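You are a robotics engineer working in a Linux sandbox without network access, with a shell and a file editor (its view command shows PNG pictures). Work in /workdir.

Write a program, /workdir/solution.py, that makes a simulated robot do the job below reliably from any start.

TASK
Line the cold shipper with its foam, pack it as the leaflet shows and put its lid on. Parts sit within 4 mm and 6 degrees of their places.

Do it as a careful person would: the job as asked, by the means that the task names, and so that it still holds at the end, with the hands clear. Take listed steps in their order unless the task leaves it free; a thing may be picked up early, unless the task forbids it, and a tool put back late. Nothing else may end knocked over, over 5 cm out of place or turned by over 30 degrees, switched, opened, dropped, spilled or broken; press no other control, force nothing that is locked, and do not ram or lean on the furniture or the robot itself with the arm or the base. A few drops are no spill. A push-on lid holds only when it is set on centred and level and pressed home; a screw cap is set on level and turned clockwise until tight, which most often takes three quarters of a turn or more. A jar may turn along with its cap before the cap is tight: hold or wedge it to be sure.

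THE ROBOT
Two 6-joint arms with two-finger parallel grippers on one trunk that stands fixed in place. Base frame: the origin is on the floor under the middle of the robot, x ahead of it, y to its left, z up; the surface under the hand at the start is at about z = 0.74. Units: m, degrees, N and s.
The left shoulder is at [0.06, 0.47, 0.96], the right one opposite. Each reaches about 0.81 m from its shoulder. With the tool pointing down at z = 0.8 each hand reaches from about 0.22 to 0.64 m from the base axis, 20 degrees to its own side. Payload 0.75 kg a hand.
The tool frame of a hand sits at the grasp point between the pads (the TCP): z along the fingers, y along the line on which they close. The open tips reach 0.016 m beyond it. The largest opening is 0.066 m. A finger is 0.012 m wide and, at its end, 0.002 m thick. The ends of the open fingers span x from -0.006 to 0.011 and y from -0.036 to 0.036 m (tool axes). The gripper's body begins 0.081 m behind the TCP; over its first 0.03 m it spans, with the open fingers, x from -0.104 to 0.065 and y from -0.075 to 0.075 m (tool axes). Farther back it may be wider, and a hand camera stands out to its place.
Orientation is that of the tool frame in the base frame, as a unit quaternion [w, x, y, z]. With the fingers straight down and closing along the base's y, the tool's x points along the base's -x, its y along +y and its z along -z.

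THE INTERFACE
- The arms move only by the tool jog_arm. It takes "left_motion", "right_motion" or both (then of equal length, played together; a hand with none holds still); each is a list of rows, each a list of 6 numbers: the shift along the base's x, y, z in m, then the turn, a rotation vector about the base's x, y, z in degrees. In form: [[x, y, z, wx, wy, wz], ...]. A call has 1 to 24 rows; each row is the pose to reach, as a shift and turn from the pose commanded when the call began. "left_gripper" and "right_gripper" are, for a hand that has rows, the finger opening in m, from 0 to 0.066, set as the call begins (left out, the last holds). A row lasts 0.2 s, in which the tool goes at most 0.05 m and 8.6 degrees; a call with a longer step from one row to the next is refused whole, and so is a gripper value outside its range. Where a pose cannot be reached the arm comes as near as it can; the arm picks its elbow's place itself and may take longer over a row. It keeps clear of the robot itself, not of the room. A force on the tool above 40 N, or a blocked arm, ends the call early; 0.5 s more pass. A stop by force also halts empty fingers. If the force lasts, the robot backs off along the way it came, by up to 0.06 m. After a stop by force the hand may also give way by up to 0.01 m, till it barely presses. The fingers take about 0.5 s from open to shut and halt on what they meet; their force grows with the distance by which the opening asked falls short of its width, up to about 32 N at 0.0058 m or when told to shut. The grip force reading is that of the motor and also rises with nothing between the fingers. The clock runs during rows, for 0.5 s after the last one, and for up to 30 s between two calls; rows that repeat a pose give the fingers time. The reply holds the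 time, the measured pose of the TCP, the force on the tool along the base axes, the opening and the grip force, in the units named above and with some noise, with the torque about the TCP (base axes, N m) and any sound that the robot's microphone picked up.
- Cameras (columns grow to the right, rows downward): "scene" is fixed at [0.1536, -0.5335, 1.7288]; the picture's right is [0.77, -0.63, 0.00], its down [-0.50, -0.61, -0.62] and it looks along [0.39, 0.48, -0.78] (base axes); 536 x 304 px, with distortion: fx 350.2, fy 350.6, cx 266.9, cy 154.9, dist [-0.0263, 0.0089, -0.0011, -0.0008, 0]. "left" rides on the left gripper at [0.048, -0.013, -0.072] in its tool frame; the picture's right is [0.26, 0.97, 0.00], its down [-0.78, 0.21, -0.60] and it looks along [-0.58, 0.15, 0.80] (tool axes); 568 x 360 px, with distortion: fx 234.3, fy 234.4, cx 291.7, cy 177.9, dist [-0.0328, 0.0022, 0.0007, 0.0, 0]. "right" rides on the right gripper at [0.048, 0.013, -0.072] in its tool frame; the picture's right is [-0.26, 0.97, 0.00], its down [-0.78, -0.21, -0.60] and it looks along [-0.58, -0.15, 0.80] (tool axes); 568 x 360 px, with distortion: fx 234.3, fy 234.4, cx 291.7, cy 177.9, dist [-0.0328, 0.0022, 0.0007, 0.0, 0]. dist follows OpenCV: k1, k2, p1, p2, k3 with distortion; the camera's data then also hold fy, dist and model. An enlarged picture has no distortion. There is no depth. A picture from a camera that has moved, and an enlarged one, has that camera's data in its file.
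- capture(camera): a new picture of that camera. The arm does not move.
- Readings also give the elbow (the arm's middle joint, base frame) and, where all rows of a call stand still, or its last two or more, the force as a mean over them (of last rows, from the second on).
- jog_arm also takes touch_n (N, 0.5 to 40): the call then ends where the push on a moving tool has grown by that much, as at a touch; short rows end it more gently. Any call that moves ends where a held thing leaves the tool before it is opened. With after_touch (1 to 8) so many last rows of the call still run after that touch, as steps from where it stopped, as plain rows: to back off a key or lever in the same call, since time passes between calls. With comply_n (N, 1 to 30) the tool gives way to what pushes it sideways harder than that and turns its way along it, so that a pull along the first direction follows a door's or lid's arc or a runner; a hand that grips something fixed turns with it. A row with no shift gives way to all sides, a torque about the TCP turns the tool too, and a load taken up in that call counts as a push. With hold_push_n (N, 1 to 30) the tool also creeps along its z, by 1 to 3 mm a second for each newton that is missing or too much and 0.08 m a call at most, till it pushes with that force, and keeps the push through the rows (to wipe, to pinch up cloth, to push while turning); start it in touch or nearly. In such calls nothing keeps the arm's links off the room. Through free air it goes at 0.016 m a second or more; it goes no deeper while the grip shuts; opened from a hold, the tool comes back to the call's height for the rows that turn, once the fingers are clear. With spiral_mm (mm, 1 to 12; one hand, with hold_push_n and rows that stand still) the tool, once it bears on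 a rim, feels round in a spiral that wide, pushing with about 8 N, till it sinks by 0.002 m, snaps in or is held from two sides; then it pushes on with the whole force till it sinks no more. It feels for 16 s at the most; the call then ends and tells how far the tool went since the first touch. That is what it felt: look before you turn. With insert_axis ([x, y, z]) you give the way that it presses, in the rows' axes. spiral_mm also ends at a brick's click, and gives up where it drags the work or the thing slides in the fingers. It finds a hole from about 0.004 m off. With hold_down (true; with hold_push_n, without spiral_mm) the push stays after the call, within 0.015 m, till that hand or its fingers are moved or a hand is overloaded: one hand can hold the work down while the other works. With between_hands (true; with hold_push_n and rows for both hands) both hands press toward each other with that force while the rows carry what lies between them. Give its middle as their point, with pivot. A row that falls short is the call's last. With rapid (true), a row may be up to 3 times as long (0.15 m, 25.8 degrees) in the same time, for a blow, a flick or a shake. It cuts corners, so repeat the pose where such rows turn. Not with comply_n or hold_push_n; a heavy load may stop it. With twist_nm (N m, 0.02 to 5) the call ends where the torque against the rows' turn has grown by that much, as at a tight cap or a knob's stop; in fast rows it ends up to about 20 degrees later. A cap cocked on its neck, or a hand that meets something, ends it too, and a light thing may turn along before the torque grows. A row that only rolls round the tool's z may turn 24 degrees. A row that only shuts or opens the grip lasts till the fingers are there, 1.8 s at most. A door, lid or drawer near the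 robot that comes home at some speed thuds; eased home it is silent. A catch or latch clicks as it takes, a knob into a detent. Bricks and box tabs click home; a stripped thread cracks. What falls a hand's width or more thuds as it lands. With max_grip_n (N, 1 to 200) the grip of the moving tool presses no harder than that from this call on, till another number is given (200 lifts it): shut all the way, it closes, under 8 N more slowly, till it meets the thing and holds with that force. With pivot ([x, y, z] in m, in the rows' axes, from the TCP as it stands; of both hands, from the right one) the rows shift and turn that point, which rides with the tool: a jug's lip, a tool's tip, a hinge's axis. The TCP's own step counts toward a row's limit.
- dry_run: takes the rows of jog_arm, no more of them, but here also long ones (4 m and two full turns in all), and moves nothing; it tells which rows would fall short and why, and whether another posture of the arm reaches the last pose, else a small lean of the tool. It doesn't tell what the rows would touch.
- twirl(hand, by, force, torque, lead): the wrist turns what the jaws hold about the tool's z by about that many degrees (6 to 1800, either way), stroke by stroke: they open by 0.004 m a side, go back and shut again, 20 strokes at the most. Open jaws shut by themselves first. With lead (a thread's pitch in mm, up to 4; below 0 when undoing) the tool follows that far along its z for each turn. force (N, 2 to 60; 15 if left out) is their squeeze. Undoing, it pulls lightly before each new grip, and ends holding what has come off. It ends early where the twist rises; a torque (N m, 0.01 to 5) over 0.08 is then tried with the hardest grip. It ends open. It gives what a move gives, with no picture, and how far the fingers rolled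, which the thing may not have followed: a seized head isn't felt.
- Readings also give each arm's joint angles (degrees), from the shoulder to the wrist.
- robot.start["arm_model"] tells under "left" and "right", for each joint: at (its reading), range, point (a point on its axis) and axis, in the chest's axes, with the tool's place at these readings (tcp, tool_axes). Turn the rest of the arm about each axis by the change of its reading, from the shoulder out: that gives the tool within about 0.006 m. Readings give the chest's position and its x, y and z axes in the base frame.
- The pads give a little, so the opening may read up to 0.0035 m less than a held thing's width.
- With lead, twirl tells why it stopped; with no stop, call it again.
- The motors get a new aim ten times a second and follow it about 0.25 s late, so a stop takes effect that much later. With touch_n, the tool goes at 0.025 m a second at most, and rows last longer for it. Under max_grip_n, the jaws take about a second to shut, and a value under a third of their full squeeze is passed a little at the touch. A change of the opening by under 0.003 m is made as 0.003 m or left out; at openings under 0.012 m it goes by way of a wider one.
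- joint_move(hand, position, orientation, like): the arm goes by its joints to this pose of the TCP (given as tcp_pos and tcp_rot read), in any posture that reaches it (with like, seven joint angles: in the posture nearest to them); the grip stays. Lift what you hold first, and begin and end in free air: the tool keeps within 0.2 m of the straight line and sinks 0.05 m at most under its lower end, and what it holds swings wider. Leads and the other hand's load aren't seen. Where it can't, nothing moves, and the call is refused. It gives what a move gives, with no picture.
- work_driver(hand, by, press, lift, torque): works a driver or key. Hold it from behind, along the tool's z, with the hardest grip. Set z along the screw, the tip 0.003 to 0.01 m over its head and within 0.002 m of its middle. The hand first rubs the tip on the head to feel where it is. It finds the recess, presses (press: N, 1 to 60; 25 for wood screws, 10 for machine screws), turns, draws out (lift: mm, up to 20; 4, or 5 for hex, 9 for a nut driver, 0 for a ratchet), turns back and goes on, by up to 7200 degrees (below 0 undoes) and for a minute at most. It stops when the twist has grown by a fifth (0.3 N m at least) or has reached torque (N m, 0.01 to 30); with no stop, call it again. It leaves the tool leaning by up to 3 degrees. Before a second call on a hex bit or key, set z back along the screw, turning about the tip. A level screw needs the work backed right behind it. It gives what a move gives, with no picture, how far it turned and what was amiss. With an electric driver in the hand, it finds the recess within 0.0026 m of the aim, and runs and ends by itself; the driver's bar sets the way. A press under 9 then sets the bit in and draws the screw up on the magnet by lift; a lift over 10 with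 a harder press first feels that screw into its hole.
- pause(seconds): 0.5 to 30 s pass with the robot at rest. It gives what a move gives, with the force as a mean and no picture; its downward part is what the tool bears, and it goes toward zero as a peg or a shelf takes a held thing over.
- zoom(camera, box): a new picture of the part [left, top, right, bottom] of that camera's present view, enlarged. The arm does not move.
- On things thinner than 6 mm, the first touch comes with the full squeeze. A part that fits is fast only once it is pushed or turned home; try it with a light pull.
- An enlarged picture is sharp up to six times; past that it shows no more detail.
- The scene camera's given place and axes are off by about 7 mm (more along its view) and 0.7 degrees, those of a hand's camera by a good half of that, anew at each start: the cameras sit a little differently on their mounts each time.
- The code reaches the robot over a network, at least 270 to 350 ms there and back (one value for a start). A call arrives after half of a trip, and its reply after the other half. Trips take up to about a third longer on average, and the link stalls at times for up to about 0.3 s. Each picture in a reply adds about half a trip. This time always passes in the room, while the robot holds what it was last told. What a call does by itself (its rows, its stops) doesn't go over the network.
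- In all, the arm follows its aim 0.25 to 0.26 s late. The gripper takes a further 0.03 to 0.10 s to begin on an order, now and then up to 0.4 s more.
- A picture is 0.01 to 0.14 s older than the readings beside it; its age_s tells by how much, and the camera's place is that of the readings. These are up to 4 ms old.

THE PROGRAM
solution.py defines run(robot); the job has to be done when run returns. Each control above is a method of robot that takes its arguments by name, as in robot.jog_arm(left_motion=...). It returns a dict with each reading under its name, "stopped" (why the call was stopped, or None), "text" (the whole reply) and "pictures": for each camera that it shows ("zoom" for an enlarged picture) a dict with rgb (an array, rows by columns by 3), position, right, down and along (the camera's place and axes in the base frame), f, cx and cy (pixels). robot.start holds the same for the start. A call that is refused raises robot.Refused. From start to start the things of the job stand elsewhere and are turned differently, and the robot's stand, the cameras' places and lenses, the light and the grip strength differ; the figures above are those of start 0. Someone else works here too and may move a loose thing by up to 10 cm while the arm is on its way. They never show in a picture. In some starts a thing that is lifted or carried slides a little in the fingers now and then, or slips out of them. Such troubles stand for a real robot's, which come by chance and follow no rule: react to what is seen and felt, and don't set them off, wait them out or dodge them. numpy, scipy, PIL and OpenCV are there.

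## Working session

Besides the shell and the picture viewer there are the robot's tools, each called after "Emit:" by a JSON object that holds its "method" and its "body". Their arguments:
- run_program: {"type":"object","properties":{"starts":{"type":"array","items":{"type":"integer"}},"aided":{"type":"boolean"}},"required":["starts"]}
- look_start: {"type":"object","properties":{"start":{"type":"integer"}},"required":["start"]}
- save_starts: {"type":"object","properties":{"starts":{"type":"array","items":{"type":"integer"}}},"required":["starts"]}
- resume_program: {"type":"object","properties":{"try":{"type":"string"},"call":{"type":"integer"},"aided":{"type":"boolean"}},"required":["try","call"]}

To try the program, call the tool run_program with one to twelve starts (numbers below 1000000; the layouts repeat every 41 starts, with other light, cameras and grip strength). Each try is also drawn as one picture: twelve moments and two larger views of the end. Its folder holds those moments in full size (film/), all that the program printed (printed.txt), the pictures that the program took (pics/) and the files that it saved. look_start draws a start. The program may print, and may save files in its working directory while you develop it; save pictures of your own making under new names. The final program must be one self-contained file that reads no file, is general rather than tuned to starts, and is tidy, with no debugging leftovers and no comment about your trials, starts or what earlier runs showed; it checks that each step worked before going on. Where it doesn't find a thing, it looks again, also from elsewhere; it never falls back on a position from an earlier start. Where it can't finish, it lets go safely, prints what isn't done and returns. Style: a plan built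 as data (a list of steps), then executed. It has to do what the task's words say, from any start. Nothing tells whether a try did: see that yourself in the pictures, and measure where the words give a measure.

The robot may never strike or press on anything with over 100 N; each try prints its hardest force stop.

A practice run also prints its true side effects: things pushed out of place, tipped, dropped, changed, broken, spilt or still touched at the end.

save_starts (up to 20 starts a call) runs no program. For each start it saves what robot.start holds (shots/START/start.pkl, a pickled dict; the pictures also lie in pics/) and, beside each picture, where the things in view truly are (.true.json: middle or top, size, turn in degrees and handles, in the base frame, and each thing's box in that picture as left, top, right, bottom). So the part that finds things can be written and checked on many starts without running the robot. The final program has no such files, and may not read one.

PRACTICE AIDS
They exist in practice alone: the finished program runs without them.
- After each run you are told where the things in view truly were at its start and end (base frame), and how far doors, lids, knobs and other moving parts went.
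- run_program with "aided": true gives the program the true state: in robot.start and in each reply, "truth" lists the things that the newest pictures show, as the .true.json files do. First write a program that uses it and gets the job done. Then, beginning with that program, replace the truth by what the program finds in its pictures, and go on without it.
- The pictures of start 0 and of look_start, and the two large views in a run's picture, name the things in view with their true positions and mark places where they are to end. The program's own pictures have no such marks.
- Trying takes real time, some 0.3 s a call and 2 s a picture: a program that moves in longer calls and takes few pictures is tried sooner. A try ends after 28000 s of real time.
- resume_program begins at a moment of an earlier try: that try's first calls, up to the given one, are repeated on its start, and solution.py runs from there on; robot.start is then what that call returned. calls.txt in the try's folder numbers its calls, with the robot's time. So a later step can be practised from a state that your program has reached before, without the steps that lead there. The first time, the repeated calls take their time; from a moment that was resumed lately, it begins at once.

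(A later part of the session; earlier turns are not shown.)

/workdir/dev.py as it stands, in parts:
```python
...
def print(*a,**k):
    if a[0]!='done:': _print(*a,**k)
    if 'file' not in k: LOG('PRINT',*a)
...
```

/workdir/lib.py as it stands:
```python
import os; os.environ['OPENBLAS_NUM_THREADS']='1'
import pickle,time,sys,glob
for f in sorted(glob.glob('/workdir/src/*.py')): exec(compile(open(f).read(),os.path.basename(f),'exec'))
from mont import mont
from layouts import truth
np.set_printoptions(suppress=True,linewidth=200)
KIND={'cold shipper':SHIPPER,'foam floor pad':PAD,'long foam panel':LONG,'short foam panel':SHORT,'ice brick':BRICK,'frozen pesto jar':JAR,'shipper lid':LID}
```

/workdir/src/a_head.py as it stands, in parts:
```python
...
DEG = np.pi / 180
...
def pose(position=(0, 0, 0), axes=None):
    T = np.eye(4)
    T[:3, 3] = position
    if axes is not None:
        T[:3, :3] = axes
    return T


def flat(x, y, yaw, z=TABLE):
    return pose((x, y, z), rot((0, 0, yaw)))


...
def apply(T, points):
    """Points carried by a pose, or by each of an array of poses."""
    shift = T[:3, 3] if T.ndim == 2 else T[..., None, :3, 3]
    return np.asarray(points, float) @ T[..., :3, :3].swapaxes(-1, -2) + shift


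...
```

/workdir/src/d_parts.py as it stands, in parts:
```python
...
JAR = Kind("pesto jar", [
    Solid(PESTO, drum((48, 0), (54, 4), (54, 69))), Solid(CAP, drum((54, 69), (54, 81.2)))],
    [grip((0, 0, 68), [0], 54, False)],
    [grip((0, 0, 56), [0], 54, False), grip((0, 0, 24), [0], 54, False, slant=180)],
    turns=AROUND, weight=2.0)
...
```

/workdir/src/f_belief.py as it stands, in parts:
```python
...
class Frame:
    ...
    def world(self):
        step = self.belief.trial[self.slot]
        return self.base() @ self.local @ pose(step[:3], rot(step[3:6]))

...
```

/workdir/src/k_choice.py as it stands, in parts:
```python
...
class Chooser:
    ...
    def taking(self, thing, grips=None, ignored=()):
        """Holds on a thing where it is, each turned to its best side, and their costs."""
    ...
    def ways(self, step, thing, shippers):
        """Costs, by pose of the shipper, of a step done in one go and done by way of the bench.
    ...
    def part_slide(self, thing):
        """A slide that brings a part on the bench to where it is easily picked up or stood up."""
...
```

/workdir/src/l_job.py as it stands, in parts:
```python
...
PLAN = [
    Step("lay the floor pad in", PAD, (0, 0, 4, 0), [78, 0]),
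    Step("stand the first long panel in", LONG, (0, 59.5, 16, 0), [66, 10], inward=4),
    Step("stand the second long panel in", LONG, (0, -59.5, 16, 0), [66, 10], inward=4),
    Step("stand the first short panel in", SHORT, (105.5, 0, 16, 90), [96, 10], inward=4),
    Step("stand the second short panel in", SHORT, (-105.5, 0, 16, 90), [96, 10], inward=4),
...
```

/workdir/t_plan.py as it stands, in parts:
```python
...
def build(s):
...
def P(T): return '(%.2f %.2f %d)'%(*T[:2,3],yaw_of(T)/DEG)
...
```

```bash
cd /workdir && cat src/l_job.py; cat t_lie.py; cat t_plan.py
```

```text
# ---------------------------------------------------------------- the plan

class Step:
    """One part into its seat, given in the shipper's frame as x, y, z (mm) and a turn (degrees).

    `edges` are the heights over the seat at which the part's foot passes close by something;
    down to the last one it keeps `inward` millimetres away from the wall."""

    def __init__(self, title, kind, seat, edges, inward=0):
        *place, turn = seat
        self.title, self.kind = title, kind
        self.seat = pose(np.array(place) * MM, rot((0, 0, turn * DEG)))
        x, y = -inward * np.sign(place[:2])
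        self.gates = MM * np.array([(x, y, edge) for edge in edges[:-1]] + [(0, 0, edges[-1])])


PLAN = [
    Step("lay the floor pad in", PAD, (0, 0, 4, 0), [78, 0]),
    Step("stand the first long panel in", LONG, (0, 59.5, 16, 0), [66, 10], inward=4),
    Step("stand the second long panel in", LONG, (0, -59.5, 16, 0), [66, 10], inward=4),
    Step("stand the first short panel in", SHORT, (105.5, 0, 16, 90), [96, 10], inward=4),
    Step("stand the second short panel in", SHORT, (-105.5, 0, 16, 90), [96, 10], inward=4),
    Step("put the first ice brick in its slot", BRICK, (80, 0, 16, 90), [96, 10], inward=3),
    Step("put the second ice brick in its slot", BRICK, (-80, 0, 16, 90), [96, 10], inward=3),
    Step("put the first jar in its pocket", JAR, (36, 0, 16, 0), [96, 10]),
    Step("put the second jar in its pocket", JAR, (-36, 0, 16, 0), [96, 10]),
    Step("put the lid on", LID, (0, 0, 84, 0), [28, 0]),
]


# ---------------------------------------------------------------- doing the steps

ATTEMPTS = 8
TOLERANCE = np.array([4 * MM, 6 * DEG])
PROBES = 2.2 * MM * np.array([(0, 0, 0), (0, 0, 0), (1, 0, 0), (-1, 0, 0), (0, 1, 0), (0, -1, 0)])
SETTLING = spread((0.5, 0.1, 0.5), (0.3, 0.7, 0.3))
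SLIDING = spread((5, 0.5, 6), (1.5, 8, 1.5))


class Job:
    """Works through the plan, checking each step and trying again where one did not work."""

    def __init__(self, robot):
        self.world = World(robot)
        self.chooser = Chooser(self.world)
        self.done, self.tries = {}, Counter()

    def remaining(self):
        """The steps that are left, each with the part that it is to use."""
        world, pairs = self.world, []
        parts = [thing for thing in world.things if thing not in self.done.values()]

        def turn(thing):
            racked = thing.parent is world.rack
            away = round(abs(thing.middle() - world.shipper.middle()).sum(), 2)
            return not world.holder(thing), thing.lies(), racked, 0 if racked else away

        parts.sort(key=turn)
        for step in PLAN:
            if step not in self.done:
                pairs.append((step, next(thing for thing in parts if thing.kind is step.kind)))
                parts.remove(pairs[-1][1])
        return pairs

    def grasp(self, thing, hold, force=200):
        """Close a hand on a thing, having looked at it from close by."""
        world, hand, host = self.world, hold.hand, thing.parent or thing

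        def aim(height=0.0):
            return raised(thing.world() @ hold.tool, height)

        def look(tolerance):
            before = aim()
            world.locate(host, world.pictures(hand, host))
            if distance(before, aim()) > tolerance:
                raise Trouble(f"the {thing.name} has been moved")

        self.chooser.uses[hold.key] += 1
        depth = thing.points()[:, 2].max() - apply(aim(), hand.OUTLINE)[:, 2].min()
        world.travel(hand, aim(depth + 0.04), OPEN)
        look(0.025)
        world.review()
        hand.glide(aim(depth + 0.015), opening=hold.grip.width + ROOM)
        hand.settle(aim(depth + 5 * MM), 2 * MM)
        if hand.glide(aim(), free=False)[2] < -6 * MM:
            raise Trouble(f"the fingers did not get down around the {thing.name}")
        if not world.track(host, [world.capture(hand.camera)], NUDGE, quality=0.65):
            look(0.008)
        if np.linalg.norm(between(hand.tool.world(), aim())[:3]) > 2.5 * MM:
            hand.glide(aim(), free=False)
        hand.close(thing, hold, force)

    def lift(self, thing, hold):
        if hold.hand.load is not thing:
            self.grasp(thing, hold)
            hold.hand.glide(raised(hold.hand.tool.world(), 0.025))

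    def check_load(self, hand, *pictures):
        """See how the load sits in the fingers; it may have slid."""
        self.world.track(hand.load, pictures, SETTLING, SLIDING, about=hand.pinch())

    def release(self, hand, spot=None):
        """Let go of the load, at a spot on the bench or else in the shipper, and rise clear."""
        thing, T = hand.load, hand.load.world()
        host = self.world.shipper if spot is None else thing
        if spot is None:
            thing.put(inv(host.world()) @ T, spread(1.5, 1.5), host)
        else:
            thing.put(moved(spot, between(spot, T) * (1, 1, 0, 0, 0, 1)), spread(0, 0))
            thing.blur(on_bench(3, 2), thing.level())
        hand.open()
        hand.glide(hand.above(hand.tool.world(), host.points()[:, 2].max() + 0.025))
        self.world.locate(host, self.world.pictures(hand, host))

    def slide(self, thing, hold, spot):
        hand = hold.hand
        self.grasp(thing, hold, force=15)
        try:
            self.world.make_room(hand, spot @ inv(thing.local))
            hand.glide(raised(spot @ inv(thing.local), 1 * MM), free=False)
        finally:
            self.release(hand, spot)

    def relay(self, step, thing):
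        """Stand a part on a free spot of the bench from where it can go in."""
        hold, spot = self.chooser.relay(step, thing)
        world, hand = self.world, hold.hand

        def aim(height):
            return raised(spot @ inv(thing.local), height)

        self.lift(thing, hold)
        world.travel(hand, hand.above(aim(0.02), world.floor(hand, aim(0))))
        world.review()
        for height, pace in (0.02, hand.FAST), (-4 * MM, hand.CREEP):
            self.check_load(hand, world.capture(hand.camera))
            hand.glide(aim(height), pace, free=height > 0)
        self.release(hand, spot)

    def insert(self, hand, step):
        """Lower the load into its seat past each edge, looking and feeling on the way."""
        world, thing, shipper = self.world, hand.load, self.world.shipper
        seat = self.chooser.seat(step, hand.hold)

        def aim(gate, height):
            return raised(shipper.world() @ pose(gate) @ seat @ inv(thing.local), height)

        def look():
            before, pictures = shipper.middle(), world.pictures(hand, shipper, thing)
            world.locate(shipper, pictures)
            if np.linalg.norm(shipper.middle() - before) > 0.02:
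                raise Trouble("the shipper has been moved")
            self.check_load(hand, *pictures)

        def line_up(gate):
            hand.glide(aim(gate, 7 * MM), free=False)
            for _ in range(3):
                before = aim(gate, 0)
                look()
                hand.settle(aim(gate, 4 * MM))
                if distance(before, aim(gate, 0)) < 2 * MM:
                    break

        def pass_edge(gate):
            """Whether the load goes down past an edge, at or right beside the expected place."""
            for probe in PROBES:
                line_up(gate + probe)
                depth = min(gate[2] + 3 * MM, 0.016)
                short = -hand.glide(aim(gate + probe, -depth), hand.CREEP, free=False)[2]
                if depth > gate[2]:
                    look()
                    short = between(aim(np.zeros(3), 0), hand.tool.world())[2] + 1.5 * MM
                if short < 5 * MM:
                    return True
            return False

        def centre():
            """Nudge the load within its play till it sits in the middle."""
            for _ in range(4):
                off = between(hand.tool.world(), aim(np.zeros(3), 0))
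                if np.hypot(*off[:2]) < 0.9 * MM:
                    break
                hand.glide(aim(np.zeros(3), 0), free=False)
                look()

        world.travel(hand, aim(step.gates[0], 0.02))
        world.watch(hand.other, (shipper.world() @ seat)[:3, 3])
        look()
        if not all(pass_edge(gate) for gate in step.gates):
            raise Trouble(f"the {thing.name} catches on an edge")
        if step.kind in (BRICK, JAR, LID):
            centre()
        self.tries[step] += 1
        self.release(hand)

    @staticmethod
    def nearest_seat(step, thing):
        return min(step.seat @ twins(step.kind), key=lambda seat: distance(seat, thing.local))

    def misfit(self, step, thing):
        """How far a part in the shipper is from its place, and how far it is turned."""
        middle = pose(thing.kind.middle)
        off = between(self.nearest_seat(step, thing) @ middle, thing.local @ middle)
        return np.linalg.norm(off[:3]), np.linalg.norm(off[3:5] if step.kind is JAR else off[3:])

    def seated(self, step, thing):
        """Whether a part is well within the tolerance, or stays about within it once it was."""
        if thing.kind is not step.kind or thing.parent is not self.world.shipper:
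            return False
        share = min((0.5 if step.kind is LID else 0.8) + 0.1 * self.tries[step], 1)
        share = 1.4 if self.done.get(step) is thing else share
        return np.all(self.misfit(step, thing) < share * TOLERANCE)

    def advance(self):
        """Do the next thing that brings the first of the remaining steps nearer."""
        remaining = self.remaining()
        step, thing = remaining[0]
        if slide := self.chooser.shipper_slide(remaining):
            return self.slide(*slide)
        direct, relayed = np.ravel(self.chooser.ways(step, thing, self.world.shipper.world()[None]))
        stuck = min(direct, relayed) >= NEVER and not self.world.holder(thing)
        if (stuck or thing.lies()) and thing.parent is None:
            if slide := self.chooser.part_slide(thing):
                return self.slide(*slide)
        if stuck:
            raise Trouble(f"no hand can bring the {thing.name} to its seat")
        if direct >= min(relayed, NEVER):
            return self.relay(step, thing)
        hold = self.chooser.direct(step, thing)
        self.lift(thing, hold)
        return self.insert(hold.hand, step)

    def recover(self):
        """Open a hand that has missed or lost its load, and lift both hands clear."""
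        for hand in self.world.hands:
            if hand.hold and not (hand.load and hand.grips()):
                if hand.load:
                    hand.load.lose()
                hand.open()
            here = hand.tool.world()
            clear = hand.above(here, self.world.floor(hand, here))
            if distance(here, clear) > 3 * MM:
                hand.glide(clear)

    def take_stock(self):
        """Find what is missing, and note which steps are done as things now stand."""
        if not all(thing.solids for thing in self.world.things):
            self.world.survey()
        if not any(hand.load for hand in self.world.hands):
            self.done = {step: thing for step, thing in product(PLAN, self.world.things)
                         if self.seated(step, thing)}

    def work(self):
        """Go on till all steps are done or too many rounds have brought no progress."""
        troubled, most, rounds = False, 0, 0
        while len(self.done) < len(PLAN) and rounds < ATTEMPTS:
            try:
                if troubled:
                    self.recover()
                self.take_stock()
                if self.remaining():
                    self.advance()
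                self.take_stock()
                troubled = False
            except Trouble as trouble:
                print(f"trouble: {trouble}")
                troubled = True
            rounds = 0 if len(self.done) > most else rounds + 1
            most = max(most, len(self.done))

    def withdraw(self, hand):
        """Put down what a hand still holds and take it away from the work."""
        for attempt in range(3):
            try:
                if hand.hold or attempt:
                    self.recover()
                for step, thing in self.remaining():
                    if thing is hand.load:
                        self.relay(step, thing)
                return self.world.watch(hand, self.world.shipper.middle())
            except Trouble as trouble:
                print(f"trouble: {trouble}")


def run(robot):
    job = Job(robot)
    job.work()
    for hand in job.world.hands:
        job.withdraw(hand)
    for step in PLAN:
        print("done:" if step in job.done else "NOT done:", step.title)
from t_plan import *
def ikok(h,T):
    return all(h.hand.tool.solve(h.hand.within_reach(raised(T@h.tool,z))) is not None for z in (0,0.07))
def job(a):
    s,seed,kn=a; rng=np.random.default_rng(seed)
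    j=build(s); w=j.world; c=j.chooser; t0=time.time()
    if not all(t.solids for t in w.things): return 'missing'
    sl=c.shipper_slide(j.remaining())
    if sl: sl[0].local=sl[2]
    n=kn+rng.integers(2)
    for step in PLAN[:n]:
        th=j.remaining()[0][1]; th.put(step.seat,spread(1,1),w.shipper); j.done[step]=th
    step,th=j.remaining()[0]; p=th.world()[:2,3].copy()
    for _ in range(100):
        th.local=flat(*(p+rng.normal(0,0.04,2)),rng.uniform(-np.pi,np.pi))@th.kind.rests[1]
        e,t,cl=np.ravel(c.margins(th,th.world()))
        if e>-0.03 and t>0: break
    cap=lambda T:'(%.2f %.2f cap%d)'%(*apply(T,th.kind.middle)[:2],np.arctan2(T[1,2],T[0,2])/DEG)
    o=f'{s}/{seed} {th.name[:3]} '+cap(th.world())+' gap%.0f '%(t/MM); lying=th
    def slide(thing,hold,spot):
        nonlocal o; o+='SL'+thing.name[:2]+H(hold)+(cap(spot) if thing.lies() else P(spot))+'IK!'*(not(ikok(hold,thing.world()) and ikok(hold,spot)))+' '; thing.local=spot
    def relay(step,thing):
        nonlocal o; h,sp=c.relay(step,thing); o+=H(h)+'>'+P(sp)+'IK!'*(not(ikok(h,thing.world()) and ikok(h,sp)))+' '; thing.local=sp
    def lift(thing,hold): j.cur=thing,hold
    def insert(hand,step):
        nonlocal o; thing,h=j.cur; o+='in '; thing.put(c.seat(step,h),spread(1,1),w.shipper); j.done[step]=thing
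    j.slide,j.relay,j.lift,j.insert=slide,relay,lift,insert
    try:
        for _ in range(8):
            if lying.parent: break
            j.advance()
    except Trouble as e: o+='FAIL '+str(e)+' lies%d'%j.remaining()[0][1].lies()+' take %.0f tug %.0f'%(c.taking(lying)[1].min(),c.taking(lying,lying.kind.tugs)[1].min())+str([(t.name[:2],P(t.world())) for t in w.standing()])
    return o+' %.0fs'%(time.time()-t0)
if __name__=='__main__':
  kn=int(sys.argv[1])
  for o in Pool(2).imap(job,[(s%30,s,kn) for s in ([int(a) for a in sys.argv[2:]] or range(30))],1): print(o,flush=True)
from lib import *
from multiprocessing import Pool
class R: Refused=KeyError
def build(s):
    r=R(); r.start=pickle.load(open(f'shots/{s}/start.pkl','rb')); j=Job(r); w=j.world; T=truth(s)
    free=list(w.things)
    for t in T:
        k=KIND.get(t['name'])
        if k and k not in (LONG,SHORT):
            th=next(x for x in free if x.kind is k); free.remove(th); th.put(flat(*t['centre'][:2],(t['yaw']+90*(k is BRICK))*DEG),on_bench(1,1)); th.show()
    far=max(t['centre'] for t in T if t['name']=='long foam panel'); w.rack.put(flat(far[0]-.055,far[1],-np.pi/2),on_bench(1,1)); w.rack.show()
    c=w.bench.cells; top=(c[:,0]>far[0]-0.34)&(c[:,1]<far[1]+0.15); lf=[t for t in T if t['name']=='cold shipper leaflet']
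    cl=(np.abs(c[:,0]-lf[0]['centre'][0])<.1)&(np.abs(c[:,1]-lf[0]['centre'][1])<.22) if lf else top&False
    w.bench.bare.flat[:]=top&~cl; w.bench.covered.flat[:]=cl
    return j
def P(T): return '(%.2f %.2f %d)'%(*T[:2,3],yaw_of(T)/DEG)
def H(h): return h.hand.name[0].upper()+'%d'%round(np.arccos(-h.tool[2,2])/DEG)
def TL(h,th):
    T=th.world()@h.tool; a=np.linalg.norm(between(T,h.hand.within_reach(T)))/DEG; return '~%d'%a if a>1 else ''
def job(s):
    j=build(s); w=j.world; c=j.chooser; t0=time.time(); o=f'{s}: '+P(w.shipper.world())
    if not all(t.solids for t in w.things): return o+' missing'
    try:
        
        for step in PLAN:
            th=j.remaining()[0][1]; d,r=np.ravel(c.ways(step,th,w.shipper.world()[None])); o+=' |'
            while (sl:=c.shipper_slide(j.remaining()) or min(d,r)>=NEVER and c.part_slide(th)):
                sl[0].local=sl[2]; o+='SL'+H(sl[1])+'s%d'%(sl[1].grip.slant/DEG)*bool(sl[1].grip.slant)+P(sl[2]); th=j.remaining()[0][1]; d,r=np.ravel(c.ways(step,th,w.shipper.world()[None]))
            if r<d:
                h,sp=c.relay(step,th); o+=H(h)+TL(h,th)+'>'; th.local=sp; d,r=np.ravel(c.ways(step,th,w.shipper.world()[None]))
            h=c.direct(step,th); o+=H(h)+TL(h,th)+' %.0f'%d+'!'*int(r<d); th.put(c.seat(step,h),spread(1,1),w.shipper); j.done[step]=th
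    except Trouble as e: o+=str(e)
    return o+' %.0fs'%(time.time()-t0)
if __name__=='__main__':
  for o in Pool(2).map(job,[int(a) for a in sys.argv[1:]] or range(30),1): print(o)
```

```bash
cd /workdir && cat src/i_hand.py src/j_world.py
```

```text
# ---------------------------------------------------------------- moving a hand

def camera_pose(data):
    axes = Rotation.from_matrix(np.c_[data["right"], data["down"], data["along"]])
    return pose(data["position"], axes.as_matrix())


def hand_points(opening):
    """Points on the fingers, and points on the gripper's body, in the tool frame."""
    def on_edges(solids):
        ends = np.concatenate([solid.body.ends for solid in solids])
        return np.unique(np.linspace(ends[:, 0], ends[:, 1], 4).reshape(-1, 3).round(5), axis=0)
    fingers = [on_edges(finger(side)) + (0, side * opening / 2, 0) for side in (-1, 1)]
    return np.concatenate(fingers), on_edges(GRIPPER)


class Hand:
    """Moves one hand through true poses."""

    FAST, CARRY, SLOW, CREEP = 0.022, 0.013, 0.008, 0.004  # metres a row
    OUTLINE = np.concatenate(hand_points(OPEN))

    def __init__(self, robot, belief, name):
        self.robot, self.name, self.other = robot, name, None
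        self.arm = Arm(name, robot.start)
        self.lag, self.tool = Lag(self.arm), Tool(belief, self.arm)
        self.fingers = [Frame(belief, "finger", np.eye(4), spread(0, 0), self.tool, finger(side))
                        for side in (-1, 1)]
        mount = inv(self.arm.home) @ camera_pose(robot.start["pictures"][name])
        self.camera = Frame(belief, name, mount, spread(3, 0.4), self.tool)
        self.load = self.hold = None
        self.take_in(robot.start)

    def take_in(self, reply):
        self.reply = reply
        self.arm.read(reply)
        self.tool.follow()
        for side, frame in zip((-1, 1), self.fingers):
            frame.put(pose((0, side * self.arm.width / 2, 0)), spread(0.15, 0.05), self.tool)

    def call(self, control, **arguments):
        try:
            reply = control(**arguments)
        except self.robot.Refused as refusal:
            raise Trouble(f"a move of the {self.name} hand was refused: {refusal}") from None
        self.take_in(reply)
        self.other.take_in(reply)
        return reply

    def anchor(self):
        """Command the present pose outright, so that relative moves have a known origin."""
        T = self.lag.neutral()
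        *xyz, w = Rotation.from_matrix(T[:3, :3]).as_quat().tolist()
        self.arm.command = T
        self.call(self.robot.joint_move, hand=self.name, position=T[:3, 3].tolist(),
                  orientation=[w, *xyz], like=self.reply[self.name + "_joint angles"])

    def jog(self, commands, opening=None, **options):
        """Send commanded poses, in steps and calls of a size that the robot takes."""
        poses = [self.arm.command]
        for T in commands:
            last, step = poses[-1], between(poses[-1], T)
            count = 1 + int(max(np.linalg.norm(step[:3]) / 0.048, np.linalg.norm(step[3:]) / 0.14))
            poses += [moved(last, step * (k + 1) / count) for k in range(count)]
        if opening is not None:
            options[self.name + "_gripper"] = float(np.clip(opening, 0, OPEN))
        for part in np.array_split(poses[1:], (len(poses) + 22) // 24):
            rows = [between(self.arm.command, T) / np.repeat([1, DEG], 3) for T in part]
            options[self.name + "_motion"] = np.array(rows).tolist()
            reply = self.call(self.robot.jog_arm, **options)
            self.arm.command = part[-1]
            short = "out of reach" in reply["text"] or distance(part[-1], self.arm.reading) > 0.06
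            if reply["stopped"] or short:
                self.anchor()
                raise Trouble(reply["stopped"] or f"the {self.name} hand fell short")
            if self.load and not self.grips():
                raise Trouble(f"the {self.load.name} has left the fingers")

    def within_reach(self, T):
        """The pose, leant towards the shoulder by as little as the arm's length asks for."""
        to = (self.tool.parent.world() - T)[:3, 3]
        far = np.linalg.norm(to)
        most = np.arccos(np.clip((WRIST ** 2 + far ** 2 - REACH ** 2) / (2 * WRIST * far), -1, 1))
        lean = max(np.arccos(-T[:3, 2] @ to / far) - most, 0)
        return moved(T, np.r_[0, 0, 0, lean * unit(np.cross(to, T[:3, 2]))])

    def joints(self, T, near=None):
        q = self.tool.solve(self.within_reach(T), near)
        if q is None:
            raise Trouble(f"the {self.name} hand cannot reach {T[:3, 3].round(3)}")
        return q

    def line(self, T, pace):
        """Joint angles along the straight way to a pose, with a gentle start and end."""
        here, first, last = self.tool.world(), self.arm.q, self.joints(T)
        change = self.tool.at(last) @ inv(here)
        way = last - first
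        rough = np.sign(self.arm.axes[0, 2]) * (way[0] - way[5])
        turn = rough + wrap(yaw_of(change) - rough)
        tilt = rotvec(rot((0, 0, -turn)) @ change[:3, :3])
        shift = T[:3, 3] - here[:3, 3]
        size = max(np.linalg.norm(shift), 0.25 * max(np.abs(way).max(), abs(turn)))
        shares = np.linspace(0, 1, 3 + int(size / pace))[1:]
        return [self.joints(pose(here[:3, 3] + t * shift,
                                 rot((0, 0, t * turn)) @ rot(t * tilt) @ here[:3, :3]),
                            first + t * way)
                for t in shares ** 2 * (3 - 2 * shares)]

    def glide(self, T, pace=SLOW, opening=None, free=True):
        """Go straight to a pose; return the step that is still missing."""
        self.lag.rest = self.arm.q
        self.jog([self.lag.lead(q) for q in self.line(T, pace)], opening)
        miss = between(self.tool.world(), self.within_reach(T))
        if free and np.linalg.norm(miss[:3]) > 0.012:
            self.anchor()
            raise Trouble(f"the {self.name} hand was held back")
        if free:
            self.lag.learn(miss)
        return miss

    def settle(self, T, tolerance=1.2 * MM):
        """Go to a pose through free air and correct what friction leaves over."""
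        for _ in range(4):
            miss = self.glide(T)
            if np.linalg.norm(miss * [1, 1, 0.5, 0.1, 0.1, 0.1]) < tolerance:
                break

    def outline(self):
        """Points of the hand and its load, in the tool frame."""
        if self.load is None:
            return self.OUTLINE
        return np.r_[self.OUTLINE, apply(inv(self.tool.world()), self.load.points())]

    def above(self, T, floor):
        """The pose, raised till the hand and its load are above some height."""
        for _ in range(3):
            T = raised(T, max(0, floor - apply(self.within_reach(T), self.outline())[:, 2].min()))
        return T

    def travel(self, T, floor, opening=None):
        """Go up, across at no less than some height, and down to a pose."""
        here = self.tool.world()
        start, end = self.above(here, floor), self.above(T, floor)
        if start[2, 3] > here[2, 3] + 5 * MM:
            self.glide(start, self.FAST)
        self.glide(end, self.CARRY if self.load else self.FAST, opening)
        if end[2, 3] > T[2, 3] + 5 * MM:
            self.glide(T, self.FAST)

    def pinch(self):
        """The pose of the place between the fingertips, in the frame of the load."""
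        return inv(self.load.local) @ pose(PINCH)

    def grips(self):
        """Whether the fingers stand as far apart as they should in their hold."""
        return 0.3 * self.hold.grip.width < self.arm.width < self.hold.grip.width + 4 * MM

    def close(self, thing, hold, force):
        """Grip a thing; the fingers centre it and turn its faces flat against themselves."""
        self.hold, local = hold, inv(self.tool.world()) @ thing.world()
        self.jog([self.arm.command] * 2, 0, max_grip_n=force)
        if not self.grips():
            thing.lose()
            raise Trouble(f"the fingers did not close on the {thing.name}")
        face, up = (local @ hold.tool)[:3, 1], local[:3, 2]
        turn = np.cross(face, (0, 1, 0)) if hold.grip.plane else np.cross(up, unit(up * (1, 0, 1)))
        point = apply(local @ hold.tool, PINCH)
        local = pose(point * (1, 0, 1), rot(turn)) @ pose(-point) @ local
        self.load, thing.local = thing, local
        self.bear(thing.kind.weight)
        squashed = thing.kind.soft_axis is not None
        doubt = spread((1, 0.4, 1.2), (1, 1.5, 1), 0.08 * squashed)
        thing.put(local, doubt, self.tool, self.pinch())
        thing.squash = squashed * min(self.arm.width / hold.grip.width - 1, 0)

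    def open(self):
        """Stop pressing and open the fingers."""
        opening, self.load, self.hold = self.hold.grip.width + ROOM, None, None
        self.bear(0)
        self.jog([self.lag.neutral()] * 3, opening)

    def bear(self, weight):
        """A change of load bends the arm a little."""
        self.tool.blur(Tool.WOBBLE * min(abs(weight - self.lag.load), 1.5))
        self.lag.load = weight


# ---------------------------------------------------------------- looking at the bench

WORK_AREA = (0.22, 0.86), (-0.56, 0.58)
NUDGE = on_bench(1.5, 0.7)
SHOVE = on_bench(12, 6)
ANYWHERE = on_bench(30, 10)
IN_PLACE = spread((0.6, 0.6, 0.2), (0.5, 0.1, 0.4))
ASKEW = spread((3, 3, 4), (8, 3, 2))
ELBOW_ROOM = 0.21
DRIFT = spread(0.3, 0.015)


class World:
    """The hands, the cameras and the things, and the looking that keeps track of them."""

    def __init__(self, robot):
        self.robot, self.belief, self.bench = robot, Belief(), Bench()
        self.hands = left, right = [Hand(robot, self.belief, name) for name in HANDS]
        left.other, right.other = right, left
        self.scene = Frame(self.belief, "scene", camera_pose(robot.start["pictures"]["scene"]),
                           spread((6, 6, 10), 0.6))
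        self.lenses = {camera: Picture(robot.start["pictures"][camera.name], camera)
                       for camera in (self.scene, left.camera, right.camera)}
        kinds = SHIPPER, RACK, PAD, LID, BRICK, BRICK, JAR, JAR, LONG, LONG, SHORT, SHORT
        self.things = [Thing(self.belief, kind.name, kind) for kind in kinds]
        self.shipper, self.rack = self.things[:2]
        for thing, (_, slot) in zip(self.things[-4:], RACK_SLOTS):
            thing.put(slot, IN_PLACE, self.rack)

    def standing(self, without=None):
        """The things that are known to stand on the bench."""
        return [thing for thing in self.things
                if thing.solids and thing.parent is None and thing is not without]

    def holder(self, thing):
        return next((hand for hand in self.hands if hand.load is thing), None)

    def capture(self, camera):
        picture = Picture(self.robot.capture(camera=camera.name)["pictures"][camera.name], camera)
        self.scene.blur(DRIFT)
        for hand in self.hands:
            hand.tool.blur(DRIFT / 2)
            if hand.camera is camera and hand.load is None:
                fit = Fit(self.belief, hand.fingers, [picture])
                if fit.good():
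                    fit.accept()
        return picture

    def zoom(self, camera, *things, margin=0.03):
        """An enlarged picture of some things, in a list that is empty if they are out of view."""
        lens, points = self.lenses[camera], np.concatenate([thing.points() for thing in things])
        pixels = lens.project(points)
        room = margin * lens.f[0] / np.linalg.norm(points.mean(0) - camera.world()[:3, 3])
        low, high = np.clip([pixels.min(0) - room, pixels.max(0) + room], 0, lens.size).astype(int)
        if np.min(high - low) < 16:
            return []
        reply = self.robot.zoom(camera=camera.name, box=[*low.tolist(), *high.tolist()])
        return [Picture(reply["pictures"]["zoom"], camera)]

    def track(self, thing, pictures, *doubts, about=None, quality=0.55):
        """Fit a thing to pictures, with each added doubt in turn till it fits well."""
        cov, best, about = self.belief.cov, None, thing.level() if about is None else about
        for doubt in doubts or [spread(0, 0)]:
            self.belief.cov = cov.copy()
            thing.blur(doubt * (thing is not self.rack), about)
            fit = Fit(self.belief, thing.family(), pictures)
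            if fit.good(quality) and (best is None or fit.quality > best[0].quality + 0.08):
                best = fit, self.belief.cov
            if fit.good(0.8):
                break
        self.belief.cov = best[1] if best else cov
        if best:
            best[0].accept()
        return best and best[0]

    def overlaps(self, thing):
        """Whether the middle of a thing lies where another one stands."""
        for other in self.standing(thing):
            hull = cv2.convexHull(other.points()[:, :2].astype(np.float32))
            if cv2.pointPolygonTest(hull, thing.middle()[:2].tolist(), True) > -5 * MM:
                return True
        return False

    def search(self, thing, picture, rests, region=WORK_AREA):
        """The likeliest pose of a thing in a picture with a closer picture of it, or None."""
        found = [find for rest in rests for find in self.finds(thing, picture, rest, region)]
        return max(found, key=lambda find: find[0])[1:] if found else None

    def finds(self, thing, picture, rest, region):
        """Poses that colours hint at and edges confirm. The belief stays as it was."""
        belief, heading, found = self.belief, yaw_of(thing.world()), []
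        saved = thing.local, thing.parent, belief.cov.copy(), bool(thing.solids)
        thing.put(thing.local, ANYWHERE, about=inv(rest))
        thing.show()
        poses, spots = likely_poses(thing, picture, region, rest, heading), 0
        while poses and spots < 4 and not found:
            near = [np.linalg.norm(T[:3, 3] - poses[0][:3, 3]) < 0.035 for T in poses]
            tries, poses = ([T for T, n in zip(poses, near) if n == side] for side in (True, False))
            thing.local = tries[0]
            if self.overlaps(thing) or likeness(thing, picture) < 0.2:
                continue
            spots += 1
            closer = self.zoom(picture.camera, thing, margin=0.04)
            for thing.local in tries[:3]:
                fit = Fit(belief, thing.family(), closer, within=0.008)
                belief.trial = fit.trial
                if fit.good(0.66) and likeness(thing, picture) > 0.35 and not self.overlaps(thing):
                    found.append((fit.quality, thing.world(), closer))
                belief.trial = np.zeros(len(fit.trial))
                if found and fit.quality > 0.9:
                    break
        thing.local, thing.parent, belief.cov, known = saved
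        thing.show(known)
        return found

    def search_places(self, thing, picture):
        """Look whether a lost part stands in a place of its kind in the shipper or the rack."""
        places = [(self.shipper, step.seat) for step in PLAN if step.kind is thing.kind]
        places += [(self.rack, slot) for kind, slot in RACK_SLOTS if kind is thing.kind]
        for host, place in places if thing.lost else ():
            others = [part.local for part in host.family() if part.kind is thing.kind]
            if not host.solids or any(np.abs(T - place)[:2, 3].max() < 0.02 for T in others):
                continue
            thing.put(place, IN_PLACE, host)
            thing.show()
            if likeness(thing, picture) > 0.2 and self.in_view(picture.camera, thing) > 0.25:
                closer = self.zoom(picture.camera, host)
                if self.track(thing, closer, IN_PLACE, ASKEW, about=np.eye(4), quality=0.75):
                    return True
            thing.lose()
        return False

    def adopt(self, thing, T, pictures):
        """Believe that a thing stands where a search has found it."""
        thing.put(T, spread(0, 0))
        thing.blur(ANYWHERE, thing.level())
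        thing.show()
        fit = Fit(self.belief, thing.family(), pictures, within=0)
        if fit.good():
            fit.accept()

    def floor(self, hand, T):
        """The height that a hand and its load have to keep on their way to a pose."""
        way = np.linspace(hand.tool.world()[:2, 3], T[:2, 3], 20)
        low = apply(T, hand.outline()) - T[:3, 3]
        sweep = np.linalg.norm(low[low[:, 2] < 0.11, :2], axis=1).max()
        tops = [TABLE + (0.04 if all(thing.solids for thing in self.things) else 0.12)]
        for thing in self.standing(hand.load):
            if np.linalg.norm(way - thing.middle()[:2], axis=1).min() < thing.radius() + sweep:
                tops.append(thing.points()[:, 2].max())
        return max(tops) + 0.022

    def travel(self, hand, T, opening=None):
        """Take a hand to a pose over the things, with the other hand out of its way."""
        self.make_room(hand, T)
        hand.travel(T, self.floor(hand, T), opening)

    def make_room(self, hand, T):
        """See to it that the other hand is clear of a hand's way to a pose."""
        way = hand.tool.sweep(hand.joints(T))
        if cdist(way, hand.other.tool.sweep(hand.other.arm.q)).min() < ELBOW_ROOM - 0.02:
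            self.watch(hand.other, T[:3, 3], way)

    def watch(self, hand, point, way=None):
        """Hold a hand with its camera facing a point, clear of the other arm and of its way."""
        shoulder, here = hand.arm.shoulder[:2], hand.tool.world()
        other = hand.other.tool.sweep(hand.other.arm.q)
        least = min(0.13, cdist(hand.tool.sweep(hand.arm.q), other).min() - 0.01)
        posts = grid(np.arange(0.25, 0.5, 0.04), shoulder[1] + np.arange(-0.52, 0.53, 0.04))
        out, sight = posts - shoulder, point[:2] - posts
        radius, away = np.linalg.norm([out, sight], axis=2)
        cost = (((away - 0.3) / 0.05) ** 2 + excess(np.abs(radius - 0.42), 0.1, 0.04)
                - np.sum(unit(out) * unit(sight), 1) + 3 * np.hypot(*(posts - here[:2, 3]).T))
        for k in np.argsort(cost):
            T = tool_pose((*posts[k], 1.0), np.arctan2(*sight[k, ::-1]), 15 * DEG)
            q = hand.tool.solve(T)
            if q is None or cdist(hand.tool.sweep(q), other).min() < least:
                continue
            there = np.r_[hand.tool.balls(q), [T[:3, 3]]]
            if cdist(there, other if way is None else way).min() > ELBOW_ROOM:
                if distance(here, T) > 0.05:
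                    hand.travel(T, self.floor(hand, T), None if hand.load else OPEN)
                return
        raise Trouble(f"the {hand.name} hand cannot get out of the way")

    def views(self):
        """Pictures of the whole bench: by the scene camera, then by the hands from all over."""
        for hand in self.hands:
            side = np.sign(hand.arm.shoulder[1])
            hand.anchor()
            hand.travel(tool_pose((0.24, side * 0.7, 1.02), side * 50 * DEG), TABLE + 0.2)
        yield self.capture(self.scene)
        for x, y, heading in (0.3, 0.2, -15), (0.28, 0.38, 0), (0.45, 0.36, -70), (0.45, 0.16, 40):
            for hand in self.hands:
                side = np.sign(hand.arm.shoulder[1])
                hand.travel(tool_pose((x, side * y, 1.05), side * heading * DEG), TABLE + 0.2)
                yield self.capture(hand.camera)

    def survey(self):
        """Find every thing whose place is unknown, and map the bench.

        What was lost may lie on its side, so it has to be seen from two places."""
        unsure = set()
        for count, picture in enumerate(self.views()):
            for thing in self.standing():
                if self.track(thing, [picture], quality=0.7):
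                    unsure.discard(thing)
                elif thing in unsure and self.refutes(picture, thing):
                    thing.lose()
            absent = set()
            for thing in self.things:
                if thing.solids or thing.parent or thing.kind in absent:
                    continue
                if self.search_places(thing, picture):
                    unsure.discard(thing)
                elif found := self.search(thing, picture, thing.kind.rests[:1 + thing.lost]):
                    self.adopt(thing, *found)
                    unsure |= {thing} if thing.lost else set()
                else:
                    absent.add(thing.kind)
            missing = sorted({thing.name for thing in self.things if not thing.solids})
            self.bench.add(picture, not missing)
            if not missing and not unsure and count >= 2:
                break
        if missing:
            raise Trouble("not found: " + ", ".join(missing))

    def refutes(self, picture, thing):
        """Whether a picture should show a thing well and does not."""
        return (self.in_view(picture.camera, thing) > 0.5
                and Fit(self.belief, thing.family(), [picture]).quality < 0.5)

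    def review(self):
        """Check that the things on the bench still stand where they did."""
        pictures = [self.capture(camera) for camera in self.lenses]
        for thing in self.standing(self.rack):
            before = thing.middle()
            if not self.track(thing, pictures, NUDGE, SHOVE, quality=0.72):
                if any(self.refutes(picture, thing) for picture in pictures):
                    thing.lose()
            if not thing.solids or np.linalg.norm(thing.middle() - before) > 0.015:
                raise Trouble(f"the {thing.name} has been moved")

    def in_view(self, camera, thing, *ignored):
        """The share of a thing that a camera should see, were some others not in the way."""
        eye, lens = camera.world()[:3, 3], self.lenses[camera]
        points, _, seen = sketch(thing, eye, [f for f in self.belief.frames if f not in ignored])
        whole = sketch(thing, eye, thing.family())[2]
        return np.sum(lens.contains(lens.project(points[seen > 0]))) / max(np.sum(whole > 0), 1)

    def pictures(self, hand, thing, *more):
        """What a hand's own camera shows, and what the other cameras see of some things."""
        cameras = [camera for camera in (self.scene, hand.other.camera)
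                   if self.in_view(camera, thing, *more) > 0.4]
        if not cameras:
            self.watch(hand.other, thing.middle())
        return [self.capture(hand.camera)] + [picture for camera in cameras or [hand.other.camera]
                                              for picture in self.zoom(camera, thing, *more)]

    def locate(self, thing, pictures):
        """Update a standing thing from pictures, and search around if it is not in its place."""
        if fit := self.track(thing, pictures, NUDGE, SHOVE, quality=0.72):
            return self.recount(fit, pictures)
        region = [(middle - 0.14, middle + 0.14) for middle in thing.middle()[:2]]
        rest = min(thing.kind.rests, key=lambda rest: abs(rest - thing.world())[2, 2])
        for camera in [self.scene] + [hand.camera for hand in self.hands]:
            if found := self.search(thing, self.capture(camera), [rest], region):
                if distance(found[0], thing.world()) > 0.012:
                    self.adopt(thing, *found)
                pictures = pictures + found[1]
                fit = self.track(thing, pictures, NUDGE, SHOVE, quality=0.45)
                return fit and self.recount(fit, pictures)
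        fit = self.track(thing, pictures, NUDGE) or Fit(self.belief, thing.family(), pictures)
        if not fit.good() and (thing in fit.unseen or not fit.unseen):
            thing.lose()
            raise Trouble(f"the {thing.name} is not where it was")
        return self.recount(fit, pictures)

    def recount(self, fit, pictures):
        """Check that all the parts in the shipper or the rack are still there."""
        for part in fit.unseen:
            if not part.parent or max(self.in_view(p.camera, part) for p in pictures) < 0.3:
                continue
            if not self.track(part, pictures, ASKEW, about=np.eye(4), quality=0.7):
                part.lose()
                raise Trouble(f"the {part.name} is not where it was")
```

```bash
cd /workdir && cat > t_22.py <<'EOF'
from t_plan import *
j=build(22); w=j.world; c=j.chooser
print([(t.name[:5],P(t.world())) for t in w.things if t.parent is None])
th=min([t for t in w.things if t.kind is JAR], key=lambda t:np.hypot(t.world()[0,3]-0.3,t.world()[1,3]+0.46))
for (x,y,yaw) in [(0.320,-0.458,-76),(0.336,-0.504,-31),(0.336,-0.504,-46),(0.336,-0.504,-16),(0.336,-0.504,-121)]:
    th.local=flat(x,y,yaw*DEG)@th.kind.rests[1]
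    T=th.world()
    print('cap',np.arctan2(T[1,2],T[0,2])/DEG, apply(T,th.kind.middle))
    hs,cs=c.taking(th); print(' take',cs.min())
    hs2,cs2=c.taking(th,th.kind.tugs); print(' tug',cs2.min())
    print(' ways',np.ravel(c.ways(PLAN[7],th,w.shipper.world()[None])))
    sl=c.part_slide(th)
    if sl: T=sl[2]; print(' slide',np.arctan2(T[1,2],T[0,2])/DEG, apply(T,th.kind.middle))
EOF
python3 t_22.py; cat tip.py
```

```text
[('cold ', '(0.45 0.03 180)'), ('rack', '(0.53 0.33 -90)'), ('foam ', '(0.34 0.23 -92)'), ('shipp', '(0.54 -0.25 -114)'), ('ice b', '(0.36 -0.16 -8)'), ('ice b', '(0.35 -0.22 4)'), ('pesto', '(0.37 -0.32 -88)'), ('pesto', '(0.33 -0.46 87)')]
cap -166.0 [ 0.32  -0.458  0.767]
 take 9.432038290853114
 tug 2.777777777777778
 ways [243.99416765  19.44933281]
 slide -121.0 [ 0.32348346 -0.52797896  0.767     ]
cap -121.0 [ 0.336 -0.504  0.767]
 take 3.091065414101585
 tug 2.870716836047848
 ways [122.64464493  13.10835994]
cap -135.99999999999997 [ 0.336 -0.504  0.767]
 take 4.331134242445149
 tug 2.777777777777778
 ways [123.88471376  14.34842876]
cap -106.0 [ 0.336 -0.504  0.767]
 take 2.8796560858808906
 tug 2.9265173316175477
 ways [122.4332356   12.89695061]
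cap 149.0 [ 0.336 -0.504  0.767]
 take 9.0
 tug 2.777777777777778
 ways [141.24516172  19.01729452]
 slide 104.0 [ 0.33097896 -0.51551654  0.767     ]
# ---- dev: lay a part on its side at a chosen pose, then let the job's own logic stand it up
def _run(robot):
    job=Job(robot); w=job.world; c=job.chooser; job.take_stock()
    s=next(s for s in range(30) if pickle.load(open(f'/workdir/shots/{s}/start.pkl','rb'))['left_tcp_pos']==robot.start['left_tcp_pos'])
    kind,x,y,cap={22:(JAR,0.275,-0.47,-165),10:(JAR,0.33,-0.44,150),8:(JAR,0.29,-0.42,180),9:(JAR,0.33,-0.36,0),24:(BRICK,0.30,-0.2,140),3:(BRICK,0.29,-0.15,-60)}[s]
    step=next(p for p in PLAN if p.kind is kind)
    thing=min((t for t in w.things if t.kind is kind),key=lambda t:np.linalg.norm(t.middle()[:2]-(x,y)))
    goal=flat(x,y,(cap+90)*DEG)@kind.rests[1]
    holds,cost=cheapest(*c.taking(thing),200)
    spots=np.array([flat(a,b,t)@kind.rests[1] for a,b,t in grid(x+np.arange(0,.1,.02),y+np.arange(-.06,.07,.02),AROUND)])
    m=np.array(c.margins(thing,spots)); spots=spots[(m[0]>0)&(m[1]>0.02)]
    far=np.array([distance(T,goal) for T in spots])*30; spots=spots[:,None]@twins(kind)
    ok=cost<50; holds=[h for h,k in zip(holds,ok) if k]; cost=cost[ok]
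    tot=strain(holds,spots,0.015)+crowding(holds,spots,c.obstacles([thing]))+cost[:,None,None]+far[:,None]
    i,j,k=np.unravel_index(tot.argmin(),tot.shape); print('lay',tot.min().round())
    old=c.relay; c.relay=lambda *a:(holds[i],spots[j,k]); job.relay(step,thing); c.relay=old
    def off(S): return np.linalg.norm(apply(S,kind.middle[None])[:,0]-apply(goal,kind.middle),axis=1)*1000+np.linalg.norm(S[:,:3,2]-goal[:3,2],axis=1)*100
    for _ in range(2):
        if sl:=c.slide(thing,off):
            try: job.slide(*sl)
            except Trouble as e: print('setup',e); job.recover(); job.take_stock()
    T=thing.world(); print('laid',thing.middle().round(3),round(np.arctan2(T[1,2],T[0,2])/DEG),terr(thing)); LOG('LAID')
    thing.lose(); job.chooser=Chooser(w); job.chooser.shipper_slide=lambda r:None; job.remaining=lambda:[(step,thing)]
    def ins(hand,st): job.relay(st,thing)
    job.insert=ins
    for k in range(6):
        try:
            job.recover(); job.take_stock(); print('up',round(thing.world()[2,2],2),terr(thing))
            if not thing.lies() and not w.holder(thing): break
            job.advance()
        except Trouble as e: print('trouble',e)
```

```bash
cd /workdir && grep -n "search cold" runs/029_start22/log.txt; cat >> t_22.py <<'EOF'
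th.local=flat(0.336,-0.504,-31*DEG)@th.kind.rests[1]
S=w.shipper.world()
for dx,dy in (0,0),(0.004,0.004),(0.01,0),(0.02,0),(0.03,0),(0.05,0):
    print(dx,dy,np.ravel(c.ways(PLAN[7],th,(pose((dx,dy,0))@S)[None])))
EOF
python3 t_22.py | tail -6; ls runs/029_start22; cat runs/029_start22/printed.txt | head -20
```

```text
4:[8 17] search cold shipper 3 (0.446 0.052) 0
0 0 [122.64464493  13.10835994]
0.004 0.004 [122.55204942  12.45239407]
0.01 0 [122.51697618  14.1710743 ]
0.02 0 [122.40098727  14.38810678]
0.03 0 [122.29577506  14.63688191]
0.05 0 [122.12559072  16.92825173]
calls.txt
film
film.png
log.txt
moves.pkl
pics
printed.txt
solution.py
v
lay 7.0
laid [ 0.282 -0.469  0.767] -166 err(6.2 0.8 0.0) yaw 0.0 tilt 90.0/90
up 0.0 err(5.1 1.8 0.0) yaw 0.0 tilt 90.0/90
up 0.0 err(5.2 2.7 0.0) yaw 0.0 tilt 90.0/90
trouble no hand can bring the pesto jar to its seat
up 0.0 err(5.2 2.7 0.0) yaw 0.0 tilt 90.0/90
trouble no hand can bring the pesto jar to its seat
up 0.0 err(5.2 2.7 0.0) yaw 0.0 tilt 90.0/90
trouble no hand can bring the pesto jar to its seat
up 0.0 err(5.2 2.7 0.0) yaw 0.0 tilt 90.0/90
trouble no hand can bring the pesto jar to its seat
up 0.0 err(5.2 2.7 0.0) yaw 0.0 tilt 90.0/90
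trouble no hand can bring the pesto jar to its seat
calls 102 pics 51 clock 218 real 215 cpu 50
```

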